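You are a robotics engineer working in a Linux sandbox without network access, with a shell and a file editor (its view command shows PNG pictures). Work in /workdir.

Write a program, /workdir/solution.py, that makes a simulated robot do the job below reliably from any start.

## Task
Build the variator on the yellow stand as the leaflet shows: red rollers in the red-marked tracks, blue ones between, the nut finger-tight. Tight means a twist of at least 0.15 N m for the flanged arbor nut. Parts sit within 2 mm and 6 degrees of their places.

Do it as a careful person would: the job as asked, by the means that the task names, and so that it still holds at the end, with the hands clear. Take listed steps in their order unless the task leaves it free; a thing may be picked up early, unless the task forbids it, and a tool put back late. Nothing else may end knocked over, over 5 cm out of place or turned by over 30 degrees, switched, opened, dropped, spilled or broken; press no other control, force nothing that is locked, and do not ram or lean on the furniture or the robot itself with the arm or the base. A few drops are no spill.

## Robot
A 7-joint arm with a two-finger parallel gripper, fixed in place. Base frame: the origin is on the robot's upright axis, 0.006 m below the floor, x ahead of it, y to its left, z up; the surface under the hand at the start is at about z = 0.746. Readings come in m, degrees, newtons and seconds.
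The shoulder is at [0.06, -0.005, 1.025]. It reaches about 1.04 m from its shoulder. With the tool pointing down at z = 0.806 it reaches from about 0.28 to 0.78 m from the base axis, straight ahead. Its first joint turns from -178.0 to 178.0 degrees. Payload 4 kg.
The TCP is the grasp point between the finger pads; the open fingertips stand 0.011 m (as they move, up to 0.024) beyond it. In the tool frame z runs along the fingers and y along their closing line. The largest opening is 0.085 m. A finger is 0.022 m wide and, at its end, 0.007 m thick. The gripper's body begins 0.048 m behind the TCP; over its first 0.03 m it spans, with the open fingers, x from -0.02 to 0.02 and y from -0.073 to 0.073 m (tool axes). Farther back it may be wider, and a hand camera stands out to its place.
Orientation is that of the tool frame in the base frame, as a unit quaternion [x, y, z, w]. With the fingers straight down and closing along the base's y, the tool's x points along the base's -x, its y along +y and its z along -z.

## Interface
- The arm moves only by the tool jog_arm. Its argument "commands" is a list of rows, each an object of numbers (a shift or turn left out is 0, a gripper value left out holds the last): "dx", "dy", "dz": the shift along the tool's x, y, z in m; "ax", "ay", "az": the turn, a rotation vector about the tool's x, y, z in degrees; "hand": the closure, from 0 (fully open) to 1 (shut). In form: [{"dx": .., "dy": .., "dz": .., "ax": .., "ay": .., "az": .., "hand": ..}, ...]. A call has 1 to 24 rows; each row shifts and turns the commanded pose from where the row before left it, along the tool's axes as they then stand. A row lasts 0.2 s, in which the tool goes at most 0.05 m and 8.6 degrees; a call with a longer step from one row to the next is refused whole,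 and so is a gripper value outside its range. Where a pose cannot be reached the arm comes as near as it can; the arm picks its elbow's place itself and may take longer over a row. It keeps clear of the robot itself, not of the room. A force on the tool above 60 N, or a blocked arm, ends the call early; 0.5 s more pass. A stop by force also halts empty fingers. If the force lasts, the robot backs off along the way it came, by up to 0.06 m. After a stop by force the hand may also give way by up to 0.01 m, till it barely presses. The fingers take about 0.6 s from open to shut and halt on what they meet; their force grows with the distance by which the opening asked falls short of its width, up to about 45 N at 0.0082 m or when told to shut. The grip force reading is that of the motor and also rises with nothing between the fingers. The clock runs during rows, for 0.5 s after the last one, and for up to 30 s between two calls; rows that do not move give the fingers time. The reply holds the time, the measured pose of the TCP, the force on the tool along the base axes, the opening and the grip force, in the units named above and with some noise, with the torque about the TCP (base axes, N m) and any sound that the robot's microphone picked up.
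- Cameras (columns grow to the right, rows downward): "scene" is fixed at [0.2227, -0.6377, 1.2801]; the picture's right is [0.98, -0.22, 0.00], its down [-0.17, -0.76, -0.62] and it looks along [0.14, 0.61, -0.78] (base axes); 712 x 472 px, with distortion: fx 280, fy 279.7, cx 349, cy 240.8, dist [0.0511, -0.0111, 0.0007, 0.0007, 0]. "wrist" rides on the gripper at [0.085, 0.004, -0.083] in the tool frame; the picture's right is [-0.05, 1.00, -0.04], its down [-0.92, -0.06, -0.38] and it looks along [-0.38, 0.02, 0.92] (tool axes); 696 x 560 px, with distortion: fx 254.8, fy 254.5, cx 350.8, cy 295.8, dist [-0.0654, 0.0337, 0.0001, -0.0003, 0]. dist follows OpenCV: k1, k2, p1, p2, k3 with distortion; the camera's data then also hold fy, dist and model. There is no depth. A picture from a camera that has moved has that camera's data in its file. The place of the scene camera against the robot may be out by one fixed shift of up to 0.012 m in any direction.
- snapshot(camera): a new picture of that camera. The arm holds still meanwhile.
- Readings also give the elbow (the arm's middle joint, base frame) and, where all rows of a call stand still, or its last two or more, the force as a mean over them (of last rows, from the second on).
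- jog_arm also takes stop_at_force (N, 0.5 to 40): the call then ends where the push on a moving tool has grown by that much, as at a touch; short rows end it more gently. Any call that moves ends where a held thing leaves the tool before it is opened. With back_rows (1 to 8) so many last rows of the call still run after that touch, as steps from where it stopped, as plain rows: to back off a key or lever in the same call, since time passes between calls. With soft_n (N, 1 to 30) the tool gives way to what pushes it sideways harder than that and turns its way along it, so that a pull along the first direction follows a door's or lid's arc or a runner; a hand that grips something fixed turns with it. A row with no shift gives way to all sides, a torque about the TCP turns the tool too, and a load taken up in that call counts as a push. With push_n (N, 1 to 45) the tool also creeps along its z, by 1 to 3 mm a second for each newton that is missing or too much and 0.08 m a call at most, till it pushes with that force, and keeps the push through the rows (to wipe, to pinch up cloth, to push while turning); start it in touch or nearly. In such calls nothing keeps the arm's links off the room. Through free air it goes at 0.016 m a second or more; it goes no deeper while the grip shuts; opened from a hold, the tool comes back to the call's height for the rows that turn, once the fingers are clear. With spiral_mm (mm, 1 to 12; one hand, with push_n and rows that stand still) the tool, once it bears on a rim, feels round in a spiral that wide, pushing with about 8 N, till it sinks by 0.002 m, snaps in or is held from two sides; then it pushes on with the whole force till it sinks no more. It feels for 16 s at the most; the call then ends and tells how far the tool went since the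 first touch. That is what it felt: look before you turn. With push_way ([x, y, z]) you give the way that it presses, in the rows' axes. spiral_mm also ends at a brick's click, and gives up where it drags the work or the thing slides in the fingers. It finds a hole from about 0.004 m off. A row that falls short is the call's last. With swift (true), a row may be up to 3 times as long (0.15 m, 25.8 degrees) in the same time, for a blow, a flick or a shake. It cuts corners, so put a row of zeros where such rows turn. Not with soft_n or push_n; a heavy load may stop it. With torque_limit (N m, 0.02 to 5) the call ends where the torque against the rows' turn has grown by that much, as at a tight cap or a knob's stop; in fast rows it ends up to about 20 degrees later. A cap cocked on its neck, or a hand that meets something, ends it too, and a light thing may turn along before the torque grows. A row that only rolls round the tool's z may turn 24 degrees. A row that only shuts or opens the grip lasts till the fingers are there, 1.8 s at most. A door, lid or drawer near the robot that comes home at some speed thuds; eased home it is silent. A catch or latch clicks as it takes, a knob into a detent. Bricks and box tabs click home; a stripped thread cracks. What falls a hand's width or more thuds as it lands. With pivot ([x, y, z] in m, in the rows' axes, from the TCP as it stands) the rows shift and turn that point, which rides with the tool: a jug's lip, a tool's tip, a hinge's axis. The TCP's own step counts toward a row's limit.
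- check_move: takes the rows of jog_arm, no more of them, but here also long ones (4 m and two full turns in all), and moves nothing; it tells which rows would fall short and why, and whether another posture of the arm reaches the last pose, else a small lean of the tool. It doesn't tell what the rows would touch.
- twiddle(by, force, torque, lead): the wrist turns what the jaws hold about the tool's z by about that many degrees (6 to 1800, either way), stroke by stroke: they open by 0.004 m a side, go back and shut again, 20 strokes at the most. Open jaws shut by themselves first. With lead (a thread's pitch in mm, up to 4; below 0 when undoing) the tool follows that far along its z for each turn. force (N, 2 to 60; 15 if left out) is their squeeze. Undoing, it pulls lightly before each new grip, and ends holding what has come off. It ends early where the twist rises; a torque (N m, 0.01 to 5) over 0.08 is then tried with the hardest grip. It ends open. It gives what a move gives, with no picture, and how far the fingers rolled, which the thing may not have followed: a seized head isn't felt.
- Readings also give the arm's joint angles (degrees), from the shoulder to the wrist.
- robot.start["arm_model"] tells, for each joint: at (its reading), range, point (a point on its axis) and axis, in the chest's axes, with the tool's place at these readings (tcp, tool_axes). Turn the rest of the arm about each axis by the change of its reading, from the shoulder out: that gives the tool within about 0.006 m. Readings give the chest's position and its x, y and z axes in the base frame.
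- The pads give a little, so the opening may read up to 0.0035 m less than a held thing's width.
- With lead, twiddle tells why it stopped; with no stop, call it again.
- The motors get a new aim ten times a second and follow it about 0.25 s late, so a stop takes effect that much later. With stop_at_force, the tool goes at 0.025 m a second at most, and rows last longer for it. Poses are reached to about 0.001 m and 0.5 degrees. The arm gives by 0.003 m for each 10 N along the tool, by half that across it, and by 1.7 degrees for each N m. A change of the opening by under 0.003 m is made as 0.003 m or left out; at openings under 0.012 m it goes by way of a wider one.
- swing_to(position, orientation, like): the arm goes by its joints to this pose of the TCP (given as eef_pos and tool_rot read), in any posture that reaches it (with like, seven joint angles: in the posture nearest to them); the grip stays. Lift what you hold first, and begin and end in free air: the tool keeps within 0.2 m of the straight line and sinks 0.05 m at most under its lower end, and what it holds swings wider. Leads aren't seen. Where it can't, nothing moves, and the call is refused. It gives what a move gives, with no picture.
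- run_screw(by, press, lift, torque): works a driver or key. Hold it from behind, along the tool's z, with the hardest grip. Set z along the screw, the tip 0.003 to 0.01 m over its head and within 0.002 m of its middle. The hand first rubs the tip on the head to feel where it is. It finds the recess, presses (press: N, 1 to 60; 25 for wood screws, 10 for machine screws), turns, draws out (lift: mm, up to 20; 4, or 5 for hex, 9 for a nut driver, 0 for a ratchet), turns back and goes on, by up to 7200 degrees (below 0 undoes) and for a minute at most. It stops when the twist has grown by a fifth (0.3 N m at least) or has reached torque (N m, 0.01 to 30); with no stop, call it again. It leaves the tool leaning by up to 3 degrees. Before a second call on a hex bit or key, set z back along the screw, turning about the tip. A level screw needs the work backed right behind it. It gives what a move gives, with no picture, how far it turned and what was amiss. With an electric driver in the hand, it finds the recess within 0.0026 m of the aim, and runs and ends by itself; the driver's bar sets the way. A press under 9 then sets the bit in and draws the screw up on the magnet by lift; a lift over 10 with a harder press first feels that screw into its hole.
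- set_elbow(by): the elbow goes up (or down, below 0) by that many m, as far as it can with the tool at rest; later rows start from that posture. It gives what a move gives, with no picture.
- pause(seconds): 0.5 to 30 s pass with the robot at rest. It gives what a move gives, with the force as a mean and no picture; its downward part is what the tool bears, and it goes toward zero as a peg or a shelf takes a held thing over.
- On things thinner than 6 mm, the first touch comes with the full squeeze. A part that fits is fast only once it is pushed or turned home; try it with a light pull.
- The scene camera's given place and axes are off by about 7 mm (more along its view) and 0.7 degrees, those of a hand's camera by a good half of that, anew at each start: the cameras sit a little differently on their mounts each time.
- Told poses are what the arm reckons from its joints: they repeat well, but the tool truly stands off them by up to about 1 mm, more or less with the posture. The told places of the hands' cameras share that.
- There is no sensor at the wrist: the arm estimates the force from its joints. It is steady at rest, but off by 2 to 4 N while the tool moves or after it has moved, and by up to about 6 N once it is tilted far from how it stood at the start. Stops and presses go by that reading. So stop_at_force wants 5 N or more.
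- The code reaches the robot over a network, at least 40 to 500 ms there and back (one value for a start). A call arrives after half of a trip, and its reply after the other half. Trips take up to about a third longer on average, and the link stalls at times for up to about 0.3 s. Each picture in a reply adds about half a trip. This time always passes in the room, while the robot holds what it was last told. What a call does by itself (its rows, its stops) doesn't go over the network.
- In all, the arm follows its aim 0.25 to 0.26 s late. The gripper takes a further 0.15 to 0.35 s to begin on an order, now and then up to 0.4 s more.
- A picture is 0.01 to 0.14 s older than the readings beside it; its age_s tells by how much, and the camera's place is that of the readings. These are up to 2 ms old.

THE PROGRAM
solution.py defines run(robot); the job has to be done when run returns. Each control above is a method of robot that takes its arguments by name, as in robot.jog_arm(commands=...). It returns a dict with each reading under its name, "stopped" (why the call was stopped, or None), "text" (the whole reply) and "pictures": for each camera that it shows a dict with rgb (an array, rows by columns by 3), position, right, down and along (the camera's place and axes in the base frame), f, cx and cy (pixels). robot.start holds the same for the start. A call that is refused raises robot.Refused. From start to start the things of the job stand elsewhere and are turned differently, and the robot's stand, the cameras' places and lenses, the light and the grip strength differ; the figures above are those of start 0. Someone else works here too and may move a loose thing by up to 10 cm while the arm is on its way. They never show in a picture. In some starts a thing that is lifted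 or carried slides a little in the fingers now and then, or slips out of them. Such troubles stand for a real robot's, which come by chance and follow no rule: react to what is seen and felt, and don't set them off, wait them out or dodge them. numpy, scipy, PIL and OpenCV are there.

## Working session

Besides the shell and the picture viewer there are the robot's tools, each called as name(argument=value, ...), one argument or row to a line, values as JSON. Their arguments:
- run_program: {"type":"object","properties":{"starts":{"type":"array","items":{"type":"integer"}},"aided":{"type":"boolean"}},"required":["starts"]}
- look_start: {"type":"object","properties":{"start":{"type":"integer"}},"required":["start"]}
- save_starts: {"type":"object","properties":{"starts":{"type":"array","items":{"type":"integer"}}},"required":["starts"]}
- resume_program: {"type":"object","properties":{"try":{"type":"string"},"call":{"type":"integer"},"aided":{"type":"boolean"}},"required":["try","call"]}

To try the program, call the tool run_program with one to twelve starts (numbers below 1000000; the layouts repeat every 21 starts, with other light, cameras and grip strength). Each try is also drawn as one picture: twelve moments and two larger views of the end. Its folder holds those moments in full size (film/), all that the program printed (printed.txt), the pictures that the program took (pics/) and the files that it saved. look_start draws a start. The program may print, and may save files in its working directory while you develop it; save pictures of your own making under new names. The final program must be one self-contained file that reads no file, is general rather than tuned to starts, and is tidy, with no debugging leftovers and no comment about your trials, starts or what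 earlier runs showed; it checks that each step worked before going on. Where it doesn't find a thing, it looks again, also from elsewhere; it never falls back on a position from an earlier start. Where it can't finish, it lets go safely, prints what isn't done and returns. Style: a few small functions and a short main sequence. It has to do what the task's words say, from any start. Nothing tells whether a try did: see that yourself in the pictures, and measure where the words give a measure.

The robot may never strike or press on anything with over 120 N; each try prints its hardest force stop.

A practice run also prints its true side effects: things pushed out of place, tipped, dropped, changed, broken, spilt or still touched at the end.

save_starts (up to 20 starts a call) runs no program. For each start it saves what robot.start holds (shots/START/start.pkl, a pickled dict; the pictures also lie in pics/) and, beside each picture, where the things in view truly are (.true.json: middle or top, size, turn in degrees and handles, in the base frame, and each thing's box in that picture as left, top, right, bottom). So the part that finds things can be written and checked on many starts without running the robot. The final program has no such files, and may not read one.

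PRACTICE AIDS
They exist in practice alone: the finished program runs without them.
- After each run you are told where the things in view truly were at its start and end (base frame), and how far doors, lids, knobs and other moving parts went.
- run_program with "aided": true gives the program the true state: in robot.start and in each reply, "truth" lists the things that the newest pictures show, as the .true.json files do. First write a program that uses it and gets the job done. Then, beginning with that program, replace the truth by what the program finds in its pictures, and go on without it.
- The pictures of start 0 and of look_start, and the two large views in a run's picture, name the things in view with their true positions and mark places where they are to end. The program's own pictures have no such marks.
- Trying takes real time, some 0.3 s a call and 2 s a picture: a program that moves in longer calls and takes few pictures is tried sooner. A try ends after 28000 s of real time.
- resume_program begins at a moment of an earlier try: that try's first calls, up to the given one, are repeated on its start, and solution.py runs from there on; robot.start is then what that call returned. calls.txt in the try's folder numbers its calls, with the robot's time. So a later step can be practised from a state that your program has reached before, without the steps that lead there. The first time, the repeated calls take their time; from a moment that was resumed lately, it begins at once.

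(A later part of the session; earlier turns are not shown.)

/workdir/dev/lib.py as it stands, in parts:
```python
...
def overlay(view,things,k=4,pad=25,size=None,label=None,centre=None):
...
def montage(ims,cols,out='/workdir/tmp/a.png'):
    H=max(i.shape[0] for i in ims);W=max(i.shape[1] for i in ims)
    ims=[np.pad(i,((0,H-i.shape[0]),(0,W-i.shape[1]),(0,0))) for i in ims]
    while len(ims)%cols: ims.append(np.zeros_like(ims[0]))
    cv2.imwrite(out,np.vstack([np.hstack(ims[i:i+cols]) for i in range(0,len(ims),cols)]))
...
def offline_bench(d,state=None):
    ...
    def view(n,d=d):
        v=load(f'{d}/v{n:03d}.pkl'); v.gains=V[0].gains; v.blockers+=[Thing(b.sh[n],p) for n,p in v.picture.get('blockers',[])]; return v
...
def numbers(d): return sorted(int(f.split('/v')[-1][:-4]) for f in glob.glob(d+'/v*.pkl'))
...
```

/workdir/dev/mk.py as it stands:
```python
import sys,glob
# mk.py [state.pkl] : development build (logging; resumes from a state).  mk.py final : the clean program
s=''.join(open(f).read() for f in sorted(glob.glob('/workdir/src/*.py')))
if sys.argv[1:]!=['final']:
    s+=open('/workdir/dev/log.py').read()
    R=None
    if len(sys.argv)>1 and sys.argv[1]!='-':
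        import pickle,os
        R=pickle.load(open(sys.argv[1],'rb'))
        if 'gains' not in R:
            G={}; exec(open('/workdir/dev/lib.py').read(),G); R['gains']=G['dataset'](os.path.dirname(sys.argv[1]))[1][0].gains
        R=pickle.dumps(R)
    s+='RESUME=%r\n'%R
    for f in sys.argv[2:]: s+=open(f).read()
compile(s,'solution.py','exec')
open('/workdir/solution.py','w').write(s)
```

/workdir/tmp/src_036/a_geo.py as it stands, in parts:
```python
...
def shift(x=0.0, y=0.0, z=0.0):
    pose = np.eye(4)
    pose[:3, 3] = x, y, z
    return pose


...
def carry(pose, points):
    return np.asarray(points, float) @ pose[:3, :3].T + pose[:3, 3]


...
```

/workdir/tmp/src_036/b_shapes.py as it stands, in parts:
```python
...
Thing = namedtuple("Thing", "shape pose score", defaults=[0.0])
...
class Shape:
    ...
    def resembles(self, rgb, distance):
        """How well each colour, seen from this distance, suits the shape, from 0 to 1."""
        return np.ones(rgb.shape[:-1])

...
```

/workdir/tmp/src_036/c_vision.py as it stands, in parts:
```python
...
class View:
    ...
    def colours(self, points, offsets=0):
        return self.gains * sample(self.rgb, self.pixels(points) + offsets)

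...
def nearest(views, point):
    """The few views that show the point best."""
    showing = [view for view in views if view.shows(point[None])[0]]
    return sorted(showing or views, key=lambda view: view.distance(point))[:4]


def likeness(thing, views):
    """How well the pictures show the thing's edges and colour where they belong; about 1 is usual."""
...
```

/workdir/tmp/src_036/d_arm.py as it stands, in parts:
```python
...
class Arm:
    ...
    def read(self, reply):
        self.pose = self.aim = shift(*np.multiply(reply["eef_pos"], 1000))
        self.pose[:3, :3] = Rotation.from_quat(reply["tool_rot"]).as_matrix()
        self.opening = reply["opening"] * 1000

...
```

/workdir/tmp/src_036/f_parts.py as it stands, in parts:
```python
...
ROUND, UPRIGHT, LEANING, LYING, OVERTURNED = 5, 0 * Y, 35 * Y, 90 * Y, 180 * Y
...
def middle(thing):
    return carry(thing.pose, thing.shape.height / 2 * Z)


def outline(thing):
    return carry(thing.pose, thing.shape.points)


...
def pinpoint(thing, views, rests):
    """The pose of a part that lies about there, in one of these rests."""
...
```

```bash
cd /workdir && sed -n '/^\[155\]/,/^\[212\]/p' runs/037_start112/log.txt | cut -c1-170 | sed "s/{'stop_at_force': 7}/F7/" | head -64 | awk 'NR<34 || NR>52'; cat > tmp/t24.py <<'EOF'
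exec(open('dev/lib.py').read())
d='runs/037_start112'; b=offline_bench(d,147)
N=[n for n in numbers(d) if 158<n<=212]; print(N)
montage([b.view(n).rgb[100:480,150:550,::-1] for n in N],4)
EOF
python3 tmp/t24.py
```

```text
[155] look_for red roller 4s 0.80 [  99. -663.   22.] t90 
[155]  grasp red roller 0.80 [  98.5 -663.1   22.4] r664 t90  | tilt 0 yaw 5 w 13.0 0s
[156]     swing_to 0  [ 135.5 -597.2  947.3] F [-0.1, 0.4, 0.4] M [0.07, 0.11, -0.01] w 85.1 0.0 q347 [1.4, 58.0, 1.4] t 314.4 
[157]     jog_arm 1  [ 135.3 -597.2  948.1] F [0.7, -0.4, 0.7] M [0.19, 0.22, 0.06] w 20.5 0.0 q347 [1.4, 57.8, 1.4] t 317.2 
[158]     jog_arm 4  [ 134.7 -597.6  849.4] F [-0.3, 0.1, 0.3] M [0.04, 0.01, 0.11] w 20.5 0.1 q347 [1.8, 66.6, 1.9] t 318.9 
[160]     jog_arm 3  [  97.6 -663.5  838.7] F [0.4, 0.7, 0.8] M [-0.06, 0.14, -0.06] w 20.5 0.1 q347 [2.0, 46.4, 6.0] t 321.1 
[161]     jog_arm 5 F7 [  98.7 -662.7  815.3] F [-0.2, 0.8, 0.3] M [-0.05, 0.03, -0.08] w 20.5 0.1 q347 [2.1, 48.4, 6.0] t 322.9 
[162]  grasp red roller 1.12 [  96.7 -661.8   16.7] r663 t90 truth[ 1.4 -0.2 -0.4] t170 | tilt 45 yaw -88 w 13.0 0s
[163]     jog_arm 5  [  98.7 -662.7  948.2] F [-0.6, 1.4, -1.0] M [-0.2, -0.12, 0.07] w 20.5 0.1 q347 [2.8, 34.1, 5.8] t 325.9 
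[164]     swing_to 0  [ 167.8 -654.5  947.6] F [2.1, 3.0, -0.4] M [-0.28, 0.31, 0.11] w 20.5 0.0 q347 [5.8, 19.4, -104.4] t 332.4 
[165]     jog_arm 1  [ 167.7 -654.5  947.6] F [2.1, 3.0, -0.4] M [-0.27, 0.31, 0.11] w 20.5 0.1 q347 [5.8, 19.4, -104.4] t 333.4 
[166]     jog_arm 4  [ 170.5 -668.9  836.9] F [0.9, 2.0, -0.4] M [-0.19, 0.34, 0.15] w 20.5 0.0 q347 [2.4, 15.3, -109.4] t 335.2 
[168]     jog_arm 3  [ 111.8 -660.2  828.2] F [2.1, 3.1, 0.0] M [-0.17, 0.32, 0.29] w 20.5 0.0 q347 [2.8, 38.5, -115.5] t 337.4 
[169]     jog_arm 5 F7 [ 111.4 -660.2  804.9] F [0.5, 1.8, -1.2] M [0.06, 0.25, 0.22] w 20.5 0.0 q347 [3.2, 38.4, -116.6] t 339.3 
[170]  grasp red roller 1.21 [  95.6 -662.9   15.7] r664 t90 truth[ 1.4  0.8 -2. ] t170 | tilt 45 yaw -86 w 13.0 0s
[171]     jog_arm 1  [ 110.3 -661.2  800.2] F [1.6, 1.5, -0.6] M [-0.08, 0.23, 0.01] w 20.5 0.0 q347 [3.0, 41.2, -116.7] t 341.4 
[172]     jog_arm 7 F7 [ 110.  -661.1  782.1] F [0.2, 2.3, -0.2] M [-0.09, 0.0, 0.28] w 20.5 0.2 q347 [3.6, 40.7, -117.6] t 343.6 
[173]     jog_arm 1  [ 110.  -661.2  782.6] F [0.1, 2.2, 0.0] M [-0.09, -0.02, 0.28] w 13.1 25.1 q347 [3.6, 40.7, -117.6] t 345.1 
[174]     jog_arm 3  [ 110.2 -661.   812.5] F [-2.1, 0.2, -1.2] M [0.05, 0.04, -0.05] w 13.1 25.0 q347 [2.1, 41.0, -116.5] t 346.5 
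[175]     jog_arm 5  [ 110.2 -660.9  948.2] F [0.7, 0.8, -0.8] M [-0.04, 0.22, 0.08] w 13.1 24.8 q347 [1.6, 34.5, -106.5] t 348.4 
[176]     swing_to 0  [ 309.6 -469.6  947.9] F [0.0, 0.2, -0.2] M [-0.01, 0.0, -0.04] w 13.1 25.0 q347 [-1.4, 76.6, -2.5] t 355.7 
[178]     jog_arm 5  [ 336.3 -524.7  901.3] F [-1.8, 0.0, 0.7] M [0.04, -0.23, -0.07] w 13.1 25.5 q347 [-0.8, 65.0, -1.5] t 358.1 
[179]  register [-0.2  0.1  0.5]
[179]  face [-0.  -0.1  0.2] [-0. -0.  0.] 0.99 err -0.2 spin 0.2
[180]     jog_arm 1  [ 336.1 -524.3  901.6] F [-0.1, -0.2, 0.8] M [0.12, 0.03, -0.08] w 13.1 25.4 q347 [-0.6, 64.9, -1.9] t 360.4 
[181]     jog_arm 24 F7 [ 336.  -523.5  855.9] F [-1.7, 2.0, 4.1] M [-0.03, -0.23, 0.03] w 12.9 25.7 q347 [-0.4, 68.7, -1.7] t 366.1 
[182]     jog_arm 7 F7 [ 336.1 -523.6  855.9] F [0.3, 0.6, 0.5] M [-0.05, 0.02, -0.02] w 12.9 24.9 q347 [-0.3, 69.0, -1.6] t 367.7 STOP
[183]     jog_arm 1  [ 335.6 -523.4  859.4] F [0.2, 0.0, 1.2] M [-0.02, 0.02, 0.0] w 12.9 25.3 q347 [-0.3, 68.3, -1.9] t 368.7 
[184]     jog_arm 10 F7 [ 335.7 -523.4  855.9] F [-0.6, 1.1, 0.8] M [-0.03, -0.1, 0.09] w 12.9 25.7 q347 [-0.2, 68.5, -1.9] t 370.8 STOP
[185]     jog_arm 1  [ 335.9 -525.   859.7] F [-0.8, -0.6, -1.0] M [0.09, -0.14, -0.04] w 12.9 24.9 q347 [-0.3, 68.5, -1.5] t 371.8 
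[186]     jog_arm 10 F7 [ 336.3 -525.   855.9] F [-1.2, -0.8, 1.5] M [0.07, -0.25, 0.01] w 12.9 25.6 q347 [-0.2, 68.7, -1.5] t 373.7 STOP
[187]     jog_arm 1  [ 335.6 -522.6  859.8] F [-0.2, 2.3, -0.5] M [-0.21, -0.02, -0.07] w 12.9 24.9 q347 [-0.3, 69.3, -1.7] t 374.7 
[188]     jog_arm 10 F7 [ 335.9 -523.2  855.9] F [-1.6, 1.5, 1.8] M [-0.06, -0.28, -0.03] w 12.9 25.0 q347 [-0.3, 69.5, -1.6] t 376.7 STOP
[208]     jog_arm 2  [ 334.2 -521.8  905.1] F [0.3, 0.7, 0.7] M [-0.11, 0.04, -0.04] w 17.3 0.1 q347 [0.6, 65.6, -0.7] t 407.1 
[209]     jog_arm 2  [ 345.9 -466.   914.9] F [0.2, 1.1, 0.0] M [-0.16, 0.1, 0.07] w 17.3 0.1 q347 [0.6, 76.1, -4.5] t 408.4 
[211]     jog_arm 3  [ 258.9 -447.4  915.8] F [-0.3, 1.7, -0.1] M [-0.1, -0.04, -0.03] w 17.3 0.0 q347 [1.1, 89.2, 3.4] t 410.5 
[212]  confirm [ 0.8  1.4 -0. ] -0.09 -0.08 0.20 0.22 0.69 truth[ 0.6 -0.5  0.4] t95 
[159, 162, 167, 170, 177, 179, 207, 210, 212]
```

View /workdir/tmp/a.png

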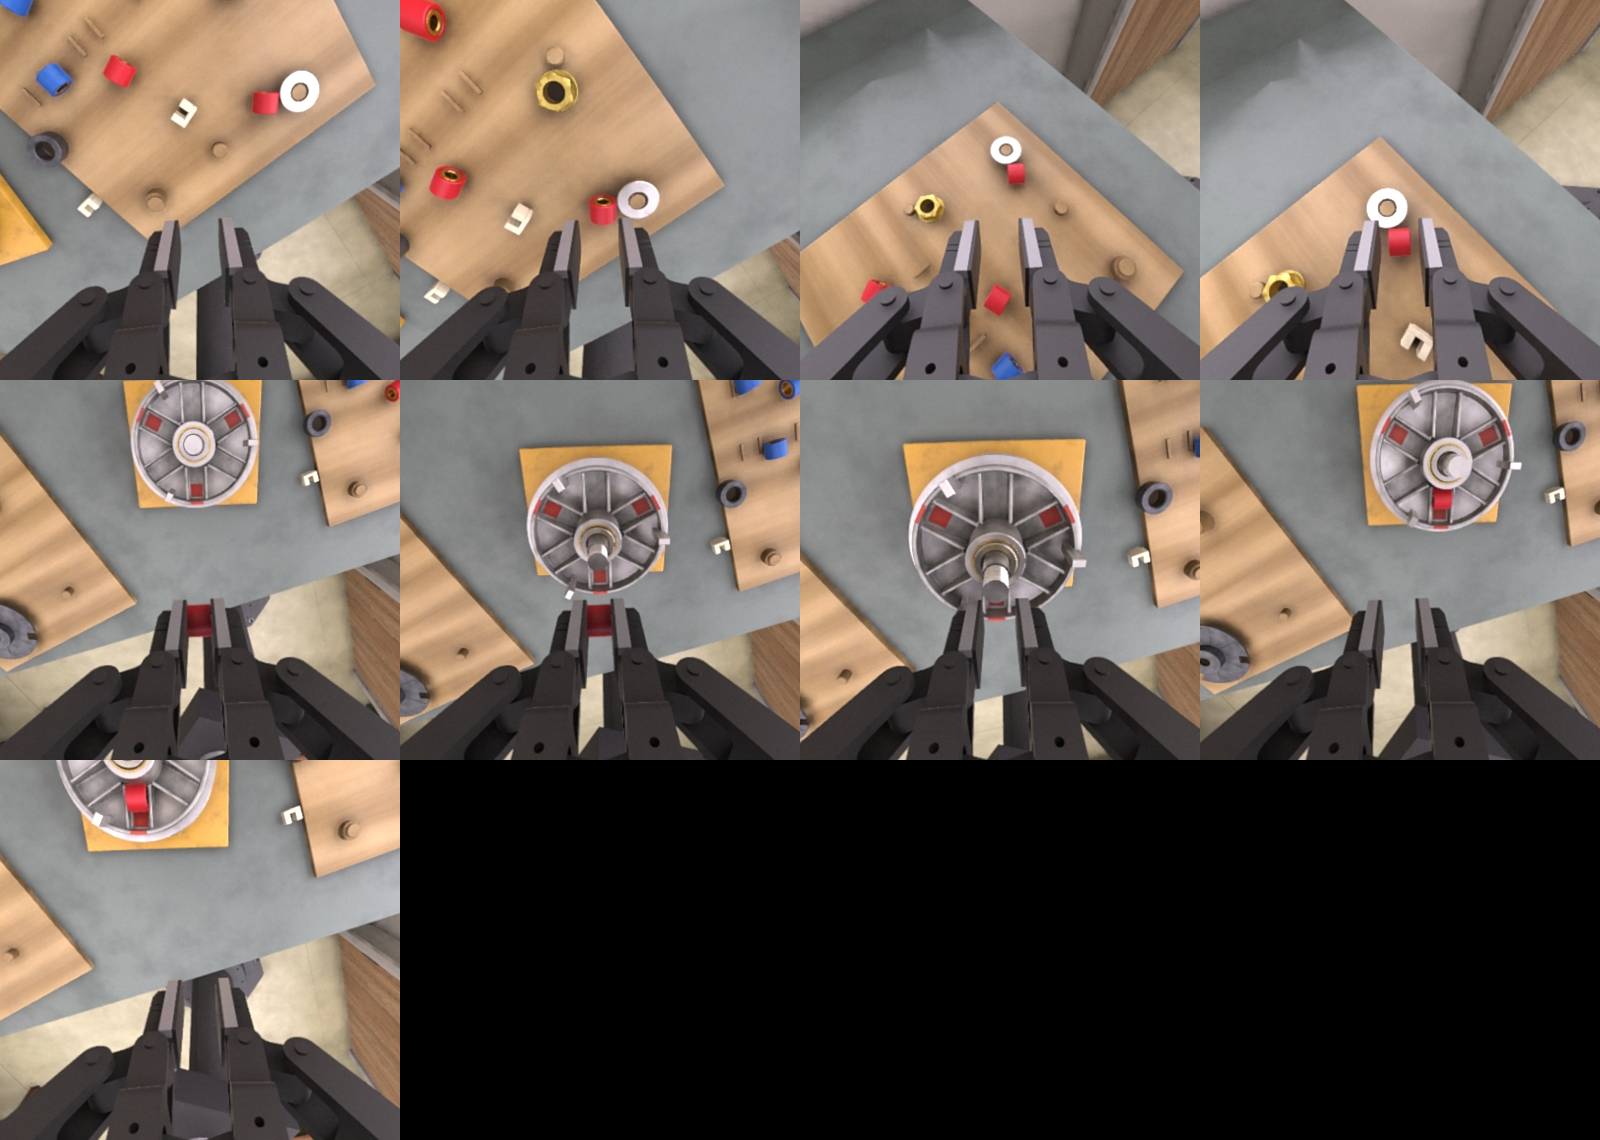

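```bash
cd /workdir && grep -n "taken" src/*.py | head -12 && python3 dev/mk.py && echo built && free -m | head -2
```

```text
src/g_bench.py:203:        taken = [middle(thing) for thing in self.built if thing.shape is part]
src/g_bench.py:204:        return [seat.pose for seat in seats if all(length(middle(seat) - place) > 20 for place in taken)]
src/g_bench.py:248:    def way_to_table(self, held, taken):
src/g_bench.py:251:        Where none does, it is the one least like the ways it lay when it was taken in these grasps.
src/g_bench.py:255:            novelty = min(length(difference(laid.pose, grasp.thing.pose)[1]) for grasp in taken)
src/g_bench.py:270:        """Whether a part so taken can be built in, or laid down in this way."""
src/h_build.py:10:    """Moves the parts. held is the part in the hand, posed in the tool frame; taken lists the grasps so far."""
src/h_build.py:15:        self.held, self.taken = None, []
src/h_build.py:114:        self.taken.append(grasp)
src/h_build.py:183:        arm, bench, last = self.arm, self.bench, self.taken[-1]
src/h_build.py:184:        tool, laid = bench.way_to_table(self.held, self.taken[-3:]) or (last.tool, last.thing)
built
               total        used        free      shared  buff/cache   available
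Mem:            3984         334        3670          13         206        3649
```

run_program(
  starts=[105,108,130,117,118],
  aided=true,
)

```text
start 105: the program ran to its end; ended at 1158 s after 579 calls; force stops 0; side effects: none; picture: runs/038_start105/film.png
truly, at the start (base frame, m): finned drive face middle [0.611, -0.162, 0.768], turned -175.0 degrees; brass shim middle [0.211, -0.428, 0.764], turned 21.0 degrees; long sliding boss middle [0.407, -0.141, 0.773], turned 40.0 degrees; movable drive face middle [0.461, -0.207, 0.773], turned -179.0 degrees; red weight roller middle [0.345, -0.541, 0.764], turned -105.0 degrees; blue weight roller middle [0.272, -0.587, 0.763], turned -134.0 degrees; red weight roller middle [0.308, -0.576, 0.763], turned 38.0 degrees; blue weight roller middle [0.268, -0.54, 0.763], turned -131.0 degrees; red weight roller middle [0.314, -0.509, 0.763], turned -40.0 degrees; blue weight roller middle [0.27, -0.493, 0.763], turned 38.0 degrees; notched ramp plate middle [0.52, -0.064, 0.77], turned -29.0 degrees; slide guide middle [0.091, -0.489, 0.753], turned 83.0 degrees; slide guide middle [0.205, -0.504, 0.761], turned 156.0 degrees; slide guide middle [0.229, -0.562, 0.761], turned 139.0 degrees; short spacer collar middle [0.185, -0.462, 0.76], turned 17.0 degrees; arbor washer middle [0.124, -0.529, 0.764], turned -117.0 degrees
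truly, at the end (base frame, m): finned drive face middle [0.36, -0.366, 0.782], turned 142.0 degrees; movable drive face middle [0.36, -0.366, 0.816], turned 101.0 degrees; notched ramp plate middle [0.36, -0.366, 0.831], turned -19.0 degrees; slide guide middle [0.402, -0.38, 0.83], turned -19.0 degrees; slide guide middle [0.327, -0.395, 0.83], turned -139.0 degrees; slide guide middle [0.352, -0.323, 0.83], turned 101.0 degrees; short spacer collar middle [0.361, -0.366, 0.843], turned 39.0 degrees; arbor washer middle [0.361, -0.367, 0.85], turned -90.0 degrees; flanged arbor nut middle [0.361, -0.366, 0.857], turned -95.0 degrees; variator arbor middle [0.361, -0.366, 0.804], turned -132.0 degrees; pulley board middle [0.519, -0.155, 0.76], turned -140.0 degrees; roller board middle [0.227, -0.54, 0.756], turned -131.0 degrees; variator leaflet middle [0.583, -0.576, 0.878], turned -126.0 degrees
The variator is built and its nut is tight.

start 108: the program ran to its end; ended at 1023 s after 555 calls; force stops 0; side effects: none; picture: runs/038_start108/film.png
truly, at the start (base frame, m): finned drive face middle [0.672, -0.317, 0.773], turned -104.0 degrees; brass shim middle [0.15, -0.546, 0.768], turned -135.0 degrees; long sliding boss middle [0.455, -0.255, 0.778], turned 113.0 degrees; movable drive face middle [0.562, -0.395, 0.778], turned -126.0 degrees; red weight roller middle [0.304, -0.632, 0.768], turned 60.0 degrees; blue weight roller middle [0.174, -0.611, 0.768], turned -99.0 degrees; red weight roller middle [0.267, -0.641, 0.768], turned 90.0 degrees; blue weight roller middle [0.237, -0.576, 0.768], turned 150.0 degrees; red weight roller middle [0.28, -0.591, 0.768], turned 116.0 degrees; blue weight roller middle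 [0.243, -0.678, 0.768], turned -23.0 degrees; notched ramp plate middle [0.587, -0.209, 0.775], turned -153.0 degrees; slide guide middle [0.305, -0.671, 0.766], turned -133.0 degrees; slide guide middle [0.278, -0.726, 0.766], turned 151.0 degrees; slide guide middle [0.231, -0.628, 0.766], turned 36.0 degrees; short spacer collar middle [0.244, -0.537, 0.756], turned 32.0 degrees; arbor washer middle [0.081, -0.665, 0.769], turned 41.0 degrees
truly, at the end (base frame, m): finned drive face middle [0.382, -0.488, 0.787], turned -134.0 degrees; movable drive face middle [0.381, -0.489, 0.822], turned -68.0 degrees; notched ramp plate middle [0.382, -0.489, 0.838], turned 172.0 degrees; slide guide middle [0.398, -0.531, 0.837], turned -68.0 degrees; slide guide middle [0.409, -0.454, 0.837], turned 53.0 degrees; slide guide middle [0.337, -0.482, 0.837], turned 171.0 degrees; short spacer collar middle [0.382, -0.489, 0.85], turned 45.0 degrees; arbor washer middle [0.382, -0.489, 0.857], turned 74.0 degrees; flanged arbor nut middle [0.382, -0.488, 0.865], turned 22.0 degrees; variator arbor middle [0.382, -0.488, 0.81], turned 174.0 degrees; roller board middle [0.188, -0.656, 0.76], turned -120.0 degrees; variator leaflet middle [0.609, -0.696, 0.882], turned -137.0 degrees; pulley board middle [0.577, -0.301, 0.764], turned -144.0 degrees
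The variator is built and its nut is tight.

start 130: the program ran to its end; ended at 1048 s after 601 calls; force stops 0; side effects: none; picture: runs/038_start130/film.png
truly, at the start (base frame, m): finned drive face middle [0.733, -0.237, 0.757], turned 68.0 degrees; brass shim middle [0.196, -0.505, 0.752], turned -135.0 degrees; long sliding boss middle [0.498, -0.245, 0.762], turned 149.0 degrees; movable drive face middle [0.55, -0.362, 0.762], turned 151.0 degrees; red weight roller middle [0.19, -0.652, 0.751], turned 144.0 degrees; blue weight roller middle [0.261, -0.602, 0.751], turned 161.0 degrees; red weight roller middle [0.211, -0.612, 0.751], turned -114.0 degrees; blue weight roller middle [0.279, -0.666, 0.751], turned 133.0 degrees; red weight roller middle [0.232, -0.681, 0.751], turned 52.0 degrees; blue weight roller middle [0.291, -0.623, 0.751], turned -68.0 degrees; notched ramp plate middle [0.579, -0.108, 0.758], turned -129.0 degrees; slide guide middle [0.251, -0.76, 0.74], turned 173.0 degrees; slide guide middle [0.111, -0.554, 0.749], turned -23.0 degrees; slide guide middle [0.124, -0.567, 0.749], turned -143.0 degrees; short spacer collar middle [0.361, -0.586, 0.739], turned -34.0 degrees; arbor washer middle [0.096, -0.597, 0.752], turned 51.0 degrees
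truly, at the end (base frame, m): finned drive face middle [0.361, -0.452, 0.77], turned 27.0 degrees; movable drive face middle [0.36, -0.452, 0.805], turned 103.0 degrees; notched ramp plate middle [0.36, -0.452, 0.821], turned -137.0 degrees; slide guide middle [0.328, -0.482, 0.82], turned -137.0 degrees; slide guide middle [0.403, -0.465, 0.82], turned -17.0 degrees; slide guide middle [0.35, -0.409, 0.82], turned 103.0 degrees; short spacer collar middle [0.361, -0.586, 0.739], turned -34.0 degrees; arbor washer middle [0.467, -0.513, 0.734], turned 72.0 degrees; flanged arbor nut middle [0.157, -0.66, 0.749], turned -113.0 degrees; variator leaflet middle [0.545, -0.664, 0.866], turned -137.0 degrees; variator arbor middle [0.361, -0.452, 0.793], turned -131.0 degrees; roller board middle [0.2, -0.62, 0.744], turned -137.0 degrees; pulley board middle [0.576, -0.198, 0.748], turned -139.0 degrees
SKIPPED collar

start 117: the program ran to its end; ended at 1157 s after 594 calls; force stops 0; side effects: none; picture: runs/038_start117/film.png
truly, at the start (base frame, m): finned drive face middle [0.737, -0.316, 0.764], turned 116.0 degrees; brass shim middle [0.25, -0.525, 0.759], turned -140.0 degrees; long sliding boss middle [0.554, -0.347, 0.769], turned 47.0 degrees; movable drive face middle [0.633, -0.402, 0.769], turned -64.0 degrees; red weight roller middle [0.353, -0.673, 0.758], turned 143.0 degrees; blue weight roller middle [0.183, -0.663, 0.758], turned 84.0 degrees; red weight roller middle [0.19, -0.618, 0.758], turned 113.0 degrees; blue weight roller middle [0.316, -0.681, 0.758], turned -120.0 degrees; red weight roller middle [0.269, -0.564, 0.758], turned -77.0 degrees; blue weight roller middle [0.234, -0.671, 0.758], turned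 119.0 degrees; notched ramp plate middle [0.645, -0.214, 0.765], turned 87.0 degrees; slide guide middle [0.33, -0.588, 0.756], turned 62.0 degrees; slide guide middle [0.266, -0.657, 0.756], turned 22.0 degrees; slide guide middle [0.304, -0.729, 0.756], turned 150.0 degrees; short spacer collar middle [0.167, -0.572, 0.755], turned -159.0 degrees; arbor washer middle [0.145, -0.614, 0.759], turned 45.0 degrees
truly, at the end (base frame, m): finned drive face middle [0.451, -0.548, 0.778], turned 85.0 degrees; movable drive face middle [0.452, -0.548, 0.813], turned -24.0 degrees; notched ramp plate middle [0.452, -0.548, 0.828], turned 96.0 degrees; slide guide middle [0.447, -0.504, 0.827], turned 96.0 degrees; slide guide middle [0.416, -0.575, 0.827], turned -144.0 degrees; slide guide middle [0.493, -0.566, 0.827], turned -24.0 degrees; short spacer collar middle [0.452, -0.548, 0.841], turned -135.0 degrees; arbor washer middle [0.452, -0.548, 0.848], turned 68.0 degrees; flanged arbor nut middle [0.452, -0.548, 0.855], turned -68.0 degrees; variator arbor middle [0.452, -0.548, 0.8], turned -140.0 degrees; pulley board middle [0.642, -0.307, 0.755], turned -140.0 degrees; variator leaflet middle [0.578, -0.782, 0.873], turned -130.0 degrees; roller board middle [0.249, -0.641, 0.751], turned -140.0 degrees
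The variator is built and its nut is tight.

start 118: the program ran to its end; ended at 1531 s after 741 calls; force stops 0; side effects: none; picture: runs/038_start118/film.png
truly, at the start (base frame, m): finned drive face middle [0.694, -0.225, 0.762], turned 75.0 degrees; brass shim middle [0.236, -0.536, 0.758], turned 55.0 degrees; long sliding boss middle [0.504, -0.221, 0.767], turned -153.0 degrees; movable drive face middle [0.616, -0.324, 0.767], turned 41.0 degrees; red weight roller middle [0.335, -0.65, 0.757], turned -151.0 degrees; blue weight roller middle [0.307, -0.601, 0.757], turned -95.0 degrees; red weight roller middle [0.333, -0.689, 0.757], turned -20.0 degrees; blue weight roller middle [0.279, -0.623, 0.757], turned 46.0 degrees; red weight roller middle [0.277, -0.733, 0.757], turned 57.0 degrees; blue weight roller middle [0.273, -0.675, 0.757], turned 30.0 degrees; notched ramp plate middle [0.591, -0.15, 0.764], turned 24.0 degrees; slide guide middle [0.179, -0.507, 0.747], turned -137.0 degrees; slide guide middle [0.277, -0.507, 0.747], turned 2.0 degrees; slide guide middle [0.398, -0.609, 0.747], turned 35.0 degrees; short spacer collar middle [0.23, -0.626, 0.755], turned -112.0 degrees; arbor washer middle [0.148, -0.628, 0.758], turned 63.0 degrees
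truly, at the end (base frame, m): finned drive face middle [0.455, -0.493, 0.775], turned 119.0 degrees; movable drive face middle [0.455, -0.493, 0.808], turned -26.0 degrees; notched ramp plate middle [0.455, -0.492, 0.822], turned -27.0 degrees; slide guide middle [0.492, -0.512, 0.822], turned -26.0 degrees; slide guide middle [0.42, -0.516, 0.822], turned -147.0 degrees; slide guide middle [0.453, -0.452, 0.822], turned 93.0 degrees; short spacer collar middle [0.455, -0.493, 0.834], turned -87.0 degrees; arbor washer middle [0.455, -0.493, 0.84], turned 89.0 degrees; flanged arbor nut middle [0.455, -0.493, 0.847], turned 88.0 degrees; variator arbor middle [0.455, -0.493, 0.797], turned -139.0 degrees; pulley board middle [0.606, -0.235, 0.754], turned -128.0 degrees; variator leaflet middle [0.669, -0.599, 0.873], turned -129.0 degrees; roller board middle [0.246, -0.643, 0.751], turned -134.0 degrees
The variator is built and its nut is tight.
```

```bash
cd /workdir; python3 dev/sum.py 038 | grep -v " 0.00 \[" | cut -c1-170 | head -150
```

```text
== 038_start105
   k 0.964 stand 474
   slide guide: [349] TEXT swing_to ['heard: thud', 'stopped: the held thing left the tool']
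   [349] SEEK
   [356] look_for slide guide 28s 0.85 [ 341. -191. 7.] t90
   [419] grasp slide guide 1.12 [ 341.1 -190.5 6.6] r340 t90 truth[-0. -0.5 0.6] t90 | tilt -15 yaw -175 w 15.4 1s
   [423] TROUBLE it cannot be built in as it is held
   [423] LAY_DOWN
   [424] REFUSED swing_to it found no way there; nothing moved
   nut: [525] TEXT jog_arm ['stopped in row 3: the held thing left the tool']
   [525] SEEK
   [533] look_for nut 6s 0.88 [ 203. -581. 16.] t0
   [559] RUN_DOWN
   [578] END cpu 235 mem 328 spin -4.9 | The variator is built and its nut is tight.
== 038_start108
   k 0.994 stand 585
   boss: [109] insert [37.3, 36.8, 39.2, -0.1]
   red roller: [153] grasp red roller 1.08 [ 278.9 -589.4 16.1] r629 t90 truth[ 1.9 -0.3 -2.9] t0 | tilt 0 yaw 5 w 13.9 0s
   [190] register [-0.2 0.1 -1.1]
   nut: [496] hold [ 1.2 -0.1 -2. ] [ 0.3 -26.3 -2.9] 0.86
   [496] TROUBLE it has turned in the fingers
   [496] LAY_DOWN
   [528] insert [3.1, 4.6, 3.0, -1.1]
   [536] RUN_DOWN
   [555] END cpu 217 mem 320 spin -0.9 | The variator is built and its nut is tight.
== 038_start117
   k 0.995 stand 674
   movable face: [130] hold [ 0.2 -0.1 1.4] [-0. 0.1 -1. ] 0.97 truth[-0.7 0.2 0.3] t1
   ramp plate: [333] TEXT jog_arm ['stopped in row 5: the held thing left the tool']
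   [333] SEEK
   [341] look_for ramp plate 30s MISSING
   [348] look_for ramp plate 27s MISSING
   [364] look_for ramp plate 79s MISSING
   [364] WEAK 0.68 [ 452. -548. 99.] t0
   [364] NOT CONFIRMED [0.8 0.3 0.1] 0.34 truth[ 0.2 -0.7 11.2] t0 FREE 0.68 [-0.6 0.5 10.5] lean[-0. 0.] yaw2.6
   [371] grasp ramp plate 0.83 [ 451.8 -547.3 98.2] r673 t0 truth[ 0.6 -0.3 -1.3] t0 | tilt 0 yaw -40 w 41.8 0s
   slide guide: [455] grasp slide guide 1.06 [ 304.2 -729. 16. ] r769 t0 truth[-0. 0.1 -0.5] t0 | tilt 15 yaw 42 w 15.9 0s
   [459] TROUBLE it cannot be built in as it is held
   [459] LAY_DOWN
   collar: [511] hold [-1.4 0.1 -0.1] [ 0.1 -1.5 -0. ] 1.11 truth[ 0.8 -0.6 -1. ] t0
   washer: [538] face [ 0.2 -0.1 0.1] [ 0. -0. -0.1] 0.85 err 1.4 spin -4.1
   nut: [565] face [-0.2 0.3 0. ] [ 0. 0. -0.1] 0.67 err 1.5 spin -4.3
   [567] insert [2.5]
   [575] RUN_DOWN
   [594] END cpu 352 mem 419 spin -4.3 | The variator is built and its nut is tight.
== 038_start118
   k 0.923 stand 631
   finned face: [40] TEXT swing_to ['heard: thud', 'stopped: the held thing left the tool']
   [40] SEEK
   [47] look_for finned face 2s 0.99 [ 479. -418. 23.] t10
   red roller: [197] grasp red roller 0.80 [ 331.8 -688.6 14.1] r740 t90 truth[ 1.5 -0.1 -2.8] t0 | tilt 5 yaw 48 w 12.9 0s
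   [225] grasp red roller 0.91 [ 276.7 -732.5 15.9] r764 t90 truth[ 0.6 -0.5 -1. ] t0 | tilt 15 yaw -50 w 12.9 0s
   blue roller: [287] TEXT swing_to ['heard: thud', 'stopped: the held thing left the tool']
   [287] SEEK
   [294] look_for blue roller 7s MISSING
   [301] look_for blue roller 7s MISSING
   [317] look_for blue roller 13s MISSING
   [317] WEAK 0.78 [ 413. -556. 3.] t0
   [330] TEXT swing_to ['heard: thud', 'stopped: the held thing left the tool']
   [330] SEEK
   [337] look_for blue roller 5s 0.86 [ 330. -596. 17.] t90
   [350] TEXT swing_to ['heard: thud', 'stopped: the held thing left the tool']
   [350] SEEK
   [357] look_for blue roller 5s 0.83 [ 344. -576. 8.] t90
   [370] TEXT swing_to ['heard: thud', 'stopped: the held thing left the tool']
   [370] SEEK
   [377] look_for blue roller 7s MISSING
   [384] look_for blue roller 7s MISSING
   [400] look_for blue roller 11s MISSING
   [400] WEAK 0.72 [ 372. -517. 10.] t84
   [407] grasp blue roller 1.11 [ 371. -516.3 10.8] r603 t90 truth[-0.7 0.9 1.9] t64 | tilt 45 yaw 68 w 12.9 0s
   [415] grasp blue roller 0.85 [ 371.6 -516.5 8.6] r603 t90 truth[ 0.5 0.5 -0.1] t64 | tilt 45 yaw 67 w 12.9 0s
   [437] insert [13.6, 13.6, 13.7, 11.2, 13.6, -1.2]
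   [453] grasp blue roller 1.09 [ 411.5 -558.2 7.5] r660 t0 truth[-1. 0.4 -0.3] t90 | tilt 45 yaw 91 w 16.2 4s
   [473] TROUBLE it cannot be built in as it is held
   [473] LAY_DOWN
   [488] grasp blue roller 0.91 [ 396.8 -391.6 7.9] r516 t0 truth[0.2 0.5 0.8] t90 | tilt -25 yaw 89 w 16.2 9s
   [492] TROUBLE it cannot be built in as it is held
   [492] LAY_DOWN
   nut: [711] insert [1.9]
   [719] RUN_DOWN
   [741] END cpu 364 mem 407 spin -5.5 | The variator is built and its nut is tight.
== 038_start130
   k 0.985 stand 543
   [27] look_for washer 59s MISSING
   slide guide: [348] TROUBLE it cannot be built in as it is held
   [348] LAY_DOWN
   [419] grasp slide guide 1.06 [ 251. -760.1 6.8] r784 t0 truth[ 0. 0. -0.5] t0 | tilt 15 yaw -20 w 11.2 0s
   [423] TROUBLE it cannot be built in as it is held
   [423] LAY_DOWN
   collar: [466] grasp collar 0.81 [ 96.1 -597.9 16.3] r599 t0 truth[ 18.8 -264.5 9.9] t0 | tilt -0 yaw 3 w 25.6 0s
   [475] hold [-2.4 0.4 -3.2] [ 0.8 -18.7 -1.5] 0.45 truth[112.4 73.9 135.6] t0
   [508] insert [16.3, 15.3, 15.2, 15.3, 15.4, 15.0, 15.1, 15.0, 14.8, 15.0, 15.6, 15.2, 14.8, 14.5, 14.5, 14.8]
   [508] TROUBLE it does not go in
   [508] LAY_DOWN
   [523] grasp collar 0.73 [ 467.9 -511.9 5.3] r655 t11 truth[-124.4 37.8 2.7] t0 | tilt -1 yaw 69 w 25.6 0s
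   [531] TROUBLE there is no way to take it
   [531] SEEK
   [539] look_for collar 2s 1.30 [ 467. -512. -1.] t0
   [546] grasp collar 0.77 [ 467.4 -513. -1. ] r655 t0 truth[-12.2 128.5 -7.4] t0 | tilt -0 yaw 1 w 25.6 0s
   [550] TROUBLE the fingers missed it
   [550] SEEK
   [558] look_for collar 3s 1.28 [ 467. -513. -1.] t0
   [565] grasp collar 0.76 [ 467.6 -512.6 -0.8] r655 t0 truth[-10.6 129. -7.1] t0 | tilt -0 yaw 1 w 25.6 0s
   [569] TROUBLE the fingers missed it
   [569] SEEK
   [577] look_for collar 3s 1.29 [ 467. -513. -1.] t0
   [584] grasp collar 0.86 [ 465.3 -512. -3. ] r653 t29 truth[-71.1 101.9 -31.7] t0 | tilt 16 yaw 34 w 25.6 0s
   [592] grasp collar 0.92 [ 466.7 -512.7 -2.8] r654 t0 truth[-18.7 127.3 -9.1] t0 | tilt -0 yaw 5 w 25.6 0s
   [600] TROUBLE there is no way to take it
   [600] SKIPPED collar
   [601] QUIT
   [601] END cpu 269 mem 321 spin -6.9 | SKIPPED collar
```

```bash
cd /workdir && grep -E "cal|look_for|WEAK" runs/038_start130/log.txt | head -14 | cut -c1-200; cat > tmp/t25.py <<'EOF'
exec(open('dev/lib.py').read())
d='runs/038_start130'; b=offline_bench(d,27); ims=[]
for c in ([96,-597,752],[361,-586,739]):
    c=np.array(c,float); V=nearest(b.views,c)
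    for name in ('collar','washer'):
        p=b.sh[name]; t=pinpoint(Thing(p,shift(*c-p.height/2*Z)),V,[UPRIGHT]); col=[v.colours(carry(t.pose,p.body)).mean(0).round() for v in V]
        print(name,round(t.score,2),(middle(t)-c).round(1),col,p.resembles(np.mean(col,0),300))
        ims+=[overlay(v,t,size=200,pad=12) for v in V]+[np.zeros((200,200,3),np.uint8)]*(4-len(V))
        ims+=[overlay(b.view(n),t,size=200,pad=12) for n in ((463,466) if c[0]<100 else (543,546))]
montage(ims,6)
EOF
python3 tmp/t25.py
```

```text
[27] cal [-2.06 -2.06  1.09  0.47  0.13  0.09] [ 360.2 -451.9  732.6] lean[0. 0.] yaw-130.7 gains [0.92 0.92 0.97] k 0.985 1.02
[27] look_for movable face 19s 0.99 [ 549. -362.   27.] t0 
[27] look_for finned face 7s 0.96 [ 732. -237.   23.] t0 
[27] look_for ramp plate 9s 1.08 [ 578. -108.   25.] t0 
[27] look_for boss 7s 1.21 [ 497. -245.   28.] t0 
[27] look_for collar 6s 0.85 [  97. -597.   14.] t0 
[27] look_for nut 7s 0.93 [ 156. -661.   15.] t0 
[27] look_for slide guide 60s 0.87 [ 111. -554.   16.] t0 0.85 [ 251. -760.    7.] t0 0.78 [ 124. -567.   16.] t0 
[27] look_for red roller 7s 0.88 [ 232. -681.   18.] t90 0.87 [ 190. -651.   18.] t90 0.84 [ 211. -612.   18.] t90 
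[27] look_for blue roller 7s 1.14 [ 278. -665.   18.] t90 1.12 [ 260. -603.   17.] t90 1.07 [ 291. -623.   18.] t90 
[27] look_for shim 5s 0.98 [ 196. -505.   19.] t0 
[27] look_for washer 59s  MISSING
[539] look_for collar 2s 1.30 [ 467. -512.   -1.] t0 
[558] look_for collar 3s 1.28 [ 467. -513.   -1.] t0 
collar 0.85 [ 0.7  0.  -5.1] [array([135., 132., 128.], dtype=float32), array([142., 140., 136.], dtype=float32), array([169., 164., 162.], dtype=float32), array([172., 166., 161.], dtype=float32)] 0.8629903206187777
washer 0.94 [-0.2 -0.4 -0.4] [array([140., 137., 133.], dtype=float32), array([146., 143., 138.], dtype=float32), array([193., 189., 190.], dtype=float32), array([194., 190., 190.], dtype=float32)] 1.0
collar 0.72 [-0.7 -0.2 -0.5] [array([71., 74., 77.], dtype=float32), array([49., 51., 52.], dtype=float32), array([59., 61., 62.], dtype=float32), array([61., 64., 66.], dtype=float32)] 1.0
washer 0.12 [-1.2 -0.8  5. ] [array([70., 74., 76.], dtype=float32), array([56., 58., 59.], dtype=float32), array([72., 75., 77.], dtype=float32), array([61., 64., 65.], dtype=float32)] 0.22155759451859325
```

View /workdir/tmp/a.png

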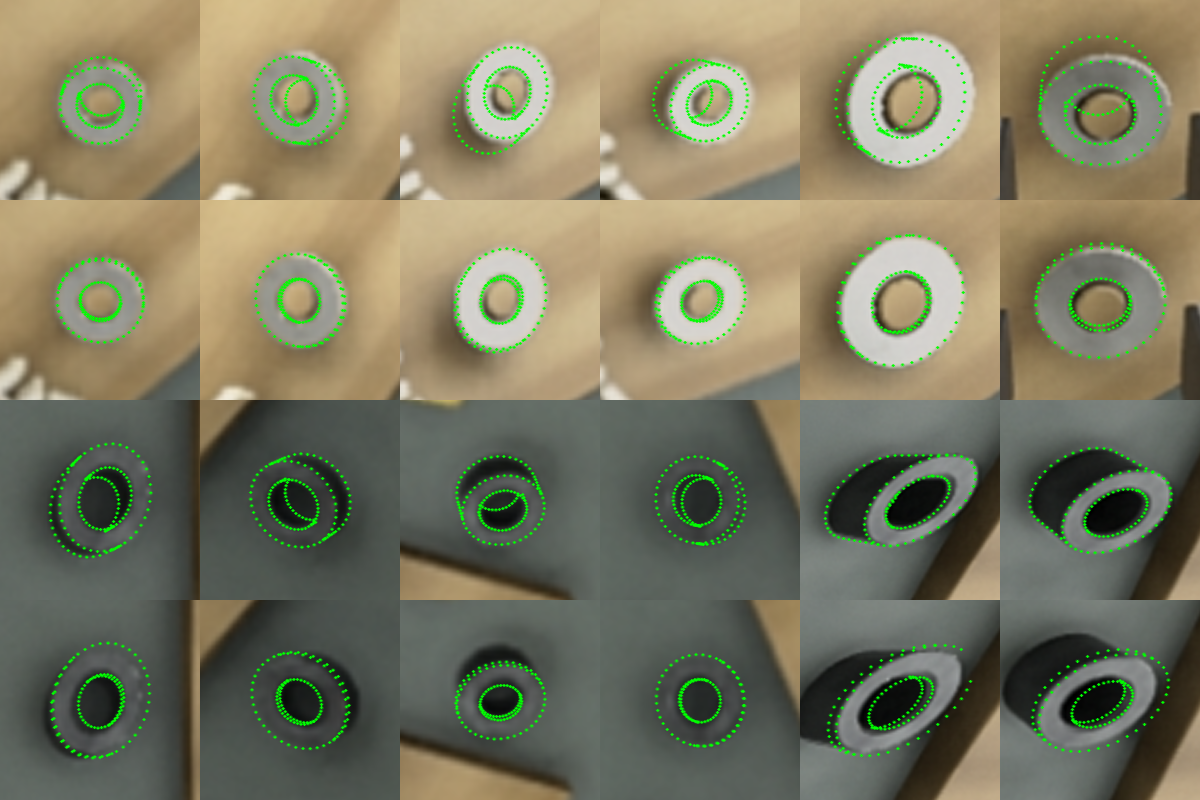

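```bash
cd /workdir && cat dev/survey_test.py; cat > dev/cross_test.py <<'EOF'
exec(open('/workdir/dev/lib.py').read())
cv2.setNumThreads(1)
ds=[d for d in sorted(glob.glob('runs/02[5-8]*')+glob.glob('runs/03[35678]*')) if glob.glob(d+'/state027.pkl') and glob.glob(d+'/cal.pkl')]
names=['shim','boss','collar','washer','nut']
for d in ds[int(sys.argv[1])::int(sys.argv[2])]:
    b=offline_bench(d,27); row=[]
    for t in b.loose:
        n=t.shape.kind.name
        if n not in names: continue
        V=nearest(b.views,middle(t))
        if n in('collar','washer'): row.append(f'{n[0]}{np.mean([v.colours(carry(t.pose,t.shape.body)).mean(0) for v in V],0).max():.0f}/{likeness(t,V):.2f}')
        for m in names:
            if m!=n:
                p=b.sh[m]; top=outline(t)[:,2].max(); z=np.clip(top-p.height,b.foot[2],b.foot[2]+18)
                o=pinpoint(Thing(p,shift(*middle(t)[:2],z)),V,[UPRIGHT])
                if o.score>.42: row.append(f'[{m} on {n} {o.score:.2f}]')
    print(d[5:],*row,flush=True)
EOF
(timeout 560 python3 dev/cross_test.py 0 2 > tmp/r0.txt 2>&1 &  timeout 560 python3 dev/cross_test.py 1 2 > tmp/r1.txt 2>&1; wait); sort tmp/r0.txt tmp/r1.txt | cut -c1-160
```

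```text
exec(open('/workdir/dev/lib.py').read())
cv2.setNumThreads(1)
NAMES=dict(finned='finned',shim='brass',boss='long',movable='movable',red='red',blue='blue',ramp='notched',slide='slide',collar='short',washer='arbor w',nut='flanged')
D={}
for d in sorted(glob.glob('runs/*')):
    if glob.glob(d+'/cal.pkl') and d>'runs/016': D[int(d.split('start')[1])]=d
for s in sorted(D)[int(sys.argv[1])::int(sys.argv[2])]:
    d=D[s]; t0=time.time(); b=offline_bench(d)
    for part in sorted(b.parts,key=lambda p:-p.radius-p.height): b.note(b.look_for(part,b.views,b.foot,560),CREDIBLE)
    T=[t for v in b.views for t in v.picture.get('truth') or []]; row=[]
    for p in b.parts:
        L=[t for t in b.loose if t.shape is p]; C=[np.array(t['centre'])*1000 for t in T if t['name'].startswith(NAMES[p.kind.name.split()[0]])]
        err=max([min(length(c-middle(t)) for c in C) for t in L]) if C and L else 0
        row.append(f"{min([t.score for t in L] or [0]):.2f}"+('M' if b.missing(p) else '')+(f'!{err:.0f}' if err>4 else ''))
    print(f'{s:3d}',*row,f'{time.time()-t0:.0f}s',flush=True)
027_start67 [collar on boss 0.81] c64/0.70 w190/1.00 [boss on washer 0.64] [collar on washer 0.64]
027_start69 [collar on boss 0.48] [shim on nut 0.50] c75/1.20 [boss on collar 1.03] [washer on collar 0.46] [nut on shim 0.57] w223/1.10 [boss on washer 0.90] [
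027_start70 [collar on boss 0.79] [nut on boss 0.45] c75/0.97 [boss on collar 0.58] [washer on collar 0.45] [nut on shim 0.58] w185/1.03 [boss on washer 0.81] [
027_start72 [collar on boss 0.77] [washer on boss 0.44] c101/1.10 [boss on collar 0.89] [washer on collar 0.84] [nut on shim 0.43] w194/0.90 [boss on washer 0.5
027_start73 c71/1.15 [boss on collar 0.70] [washer on collar 0.62] [shim on nut 0.43] [nut on shim 0.54] w198/0.96 [boss on washer 0.66] [collar on washer 0.61]
028_start65 [collar on boss 0.96] c72/0.88 [washer on collar 0.42] w218/0.97 [boss on washer 0.79]
028_start68 [collar on boss 0.97] c75/1.11 [shim on collar 0.56] [boss on collar 1.00] [washer on collar 0.58] [nut on shim 0.67] w222/1.05 [boss on washer 0.82
028_start71 [collar on boss 0.75] c75/1.03 [boss on collar 0.75] [washer on collar 0.44] [nut on shim 0.49] w221/1.09 [boss on washer 0.59] [collar on washer 0.
028_start74 [collar on boss 0.92] c90/1.19 [boss on collar 0.87] [washer on collar 0.79] [shim on nut 0.43] [nut on shim 0.46] w220/1.05 [boss on washer 0.85]
028_start75 [collar on boss 0.80] c91/0.94 [washer on collar 0.63] [nut on shim 0.48] w279/1.10 [boss on washer 0.69]
033_start100 [collar on boss 0.89] c86/0.91 [washer on collar 0.59] [nut on shim 0.48] w222/1.04 [boss on washer 0.67]
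033_start96 [collar on boss 0.78] c86/1.01 [boss on collar 0.51] [washer on collar 0.62] [nut on shim 0.49] w236/1.11 [boss on washer 1.03]
033_start97 [collar on boss 0.91] c79/1.21 [shim on collar 0.43] [boss on collar 1.02] [washer on collar 0.62] [shim on nut 0.52] [nut on shim 0.55] w236/1.08 [
033_start98 [collar on boss 0.81] c84/1.13 [shim on collar 0.44] [boss on collar 1.00] [washer on collar 0.68] [shim on nut 0.50] [nut on shim 0.50] w217/1.06 [
033_start99 [collar on boss 1.06] c70/1.19 [boss on collar 0.62] [washer on collar 0.57] [shim on nut 0.45] [nut on shim 0.43] w188/1.04 [boss on washer 0.94] [
035_start101 [collar on boss 0.77] [nut on boss 0.48] c75/1.05 [boss on collar 0.59] [nut on shim 0.58] w209/1.04 [boss on washer 0.90] [collar on washer 0.49]
035_start102 [collar on boss 0.54] c71/1.07 [boss on collar 0.78] [nut on shim 0.49] w265/1.07 [boss on washer 0.85]
035_start103 c69/0.84 w201/0.99 [boss on washer 0.43] [collar on washer 0.45]
035_start86 [collar on boss 0.80] c70/1.10 [boss on collar 0.80] [washer on collar 0.56] w202/0.89 [boss on washer 0.64] [collar on washer 0.59]
036_start110 [collar on boss 1.06] c74/1.15 [shim on collar 0.46] [boss on collar 1.04] [washer on collar 0.56] [nut on shim 0.54] w195/0.99 [boss on washer 0.7
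036_start113 [collar on boss 0.94] c90/1.10 [boss on collar 1.05] [washer on collar 0.75] w218/1.08 [boss on washer 0.92]
036_start115 c78/1.20 [boss on collar 0.71] [washer on collar 0.66] [nut on shim 0.62] w216/1.10 [boss on washer 0.65] [collar on washer 0.49]
036_start116 [collar on boss 1.07] c78/1.03 [boss on collar 0.47] [washer on collar 0.52] [shim on nut 0.43] [nut on shim 0.48] w208/1.08 [boss on washer 1.00] 
037_start106 c81/1.13 [boss on collar 1.02] [washer on collar 0.62] [shim on nut 0.54] w229/1.11 [boss on washer 0.94]
037_start109 [collar on boss 0.48] c74/0.89 [nut on shim 0.46] w200/1.06 [boss on washer 0.64] [collar on washer 0.57]
037_start111 [collar on boss 0.58] c65/1.15 [boss on collar 0.99] [shim on nut 0.48] [nut on shim 0.61] w250/1.10 [boss on washer 0.86]
037_start112 [collar on boss 1.09] [nut on boss 0.55] c73/1.00 [washer on collar 0.46] [shim on nut 0.48] [nut on shim 0.52] w192/1.10 [boss on washer 0.66] [co
037_start114 [collar on boss 0.77] c87/1.10 [boss on collar 0.92] [washer on collar 0.81] [nut on shim 0.47] w206/0.94 [boss on washer 0.55] [collar on washer 0
038_start105 [collar on boss 0.73] c72/1.08 [boss on collar 0.90] [washer on collar 0.52] w190/1.02 [boss on washer 0.49] [collar on washer 0.58]
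038_start108 c88/0.79 [washer on collar 0.50] [nut on shim 0.45] w198/0.97 [boss on washer 0.90] [collar on washer 0.50]
038_start117 [collar on boss 0.73] c76/1.03 [boss on collar 0.58] [washer on collar 0.46] [nut on shim 0.50] w249/1.07 [boss on washer 0.94]
038_start118 [collar on boss 1.05] c81/1.06 [shim on collar 0.46] [boss on collar 1.03] [washer on collar 0.63] [shim on nut 0.44] [nut on shim 0.56] w196/1.08 
038_start130 [collar on boss 0.89] c155/0.85 [boss on collar 0.65] [washer on collar 0.94] [nut on shim 0.50]
```

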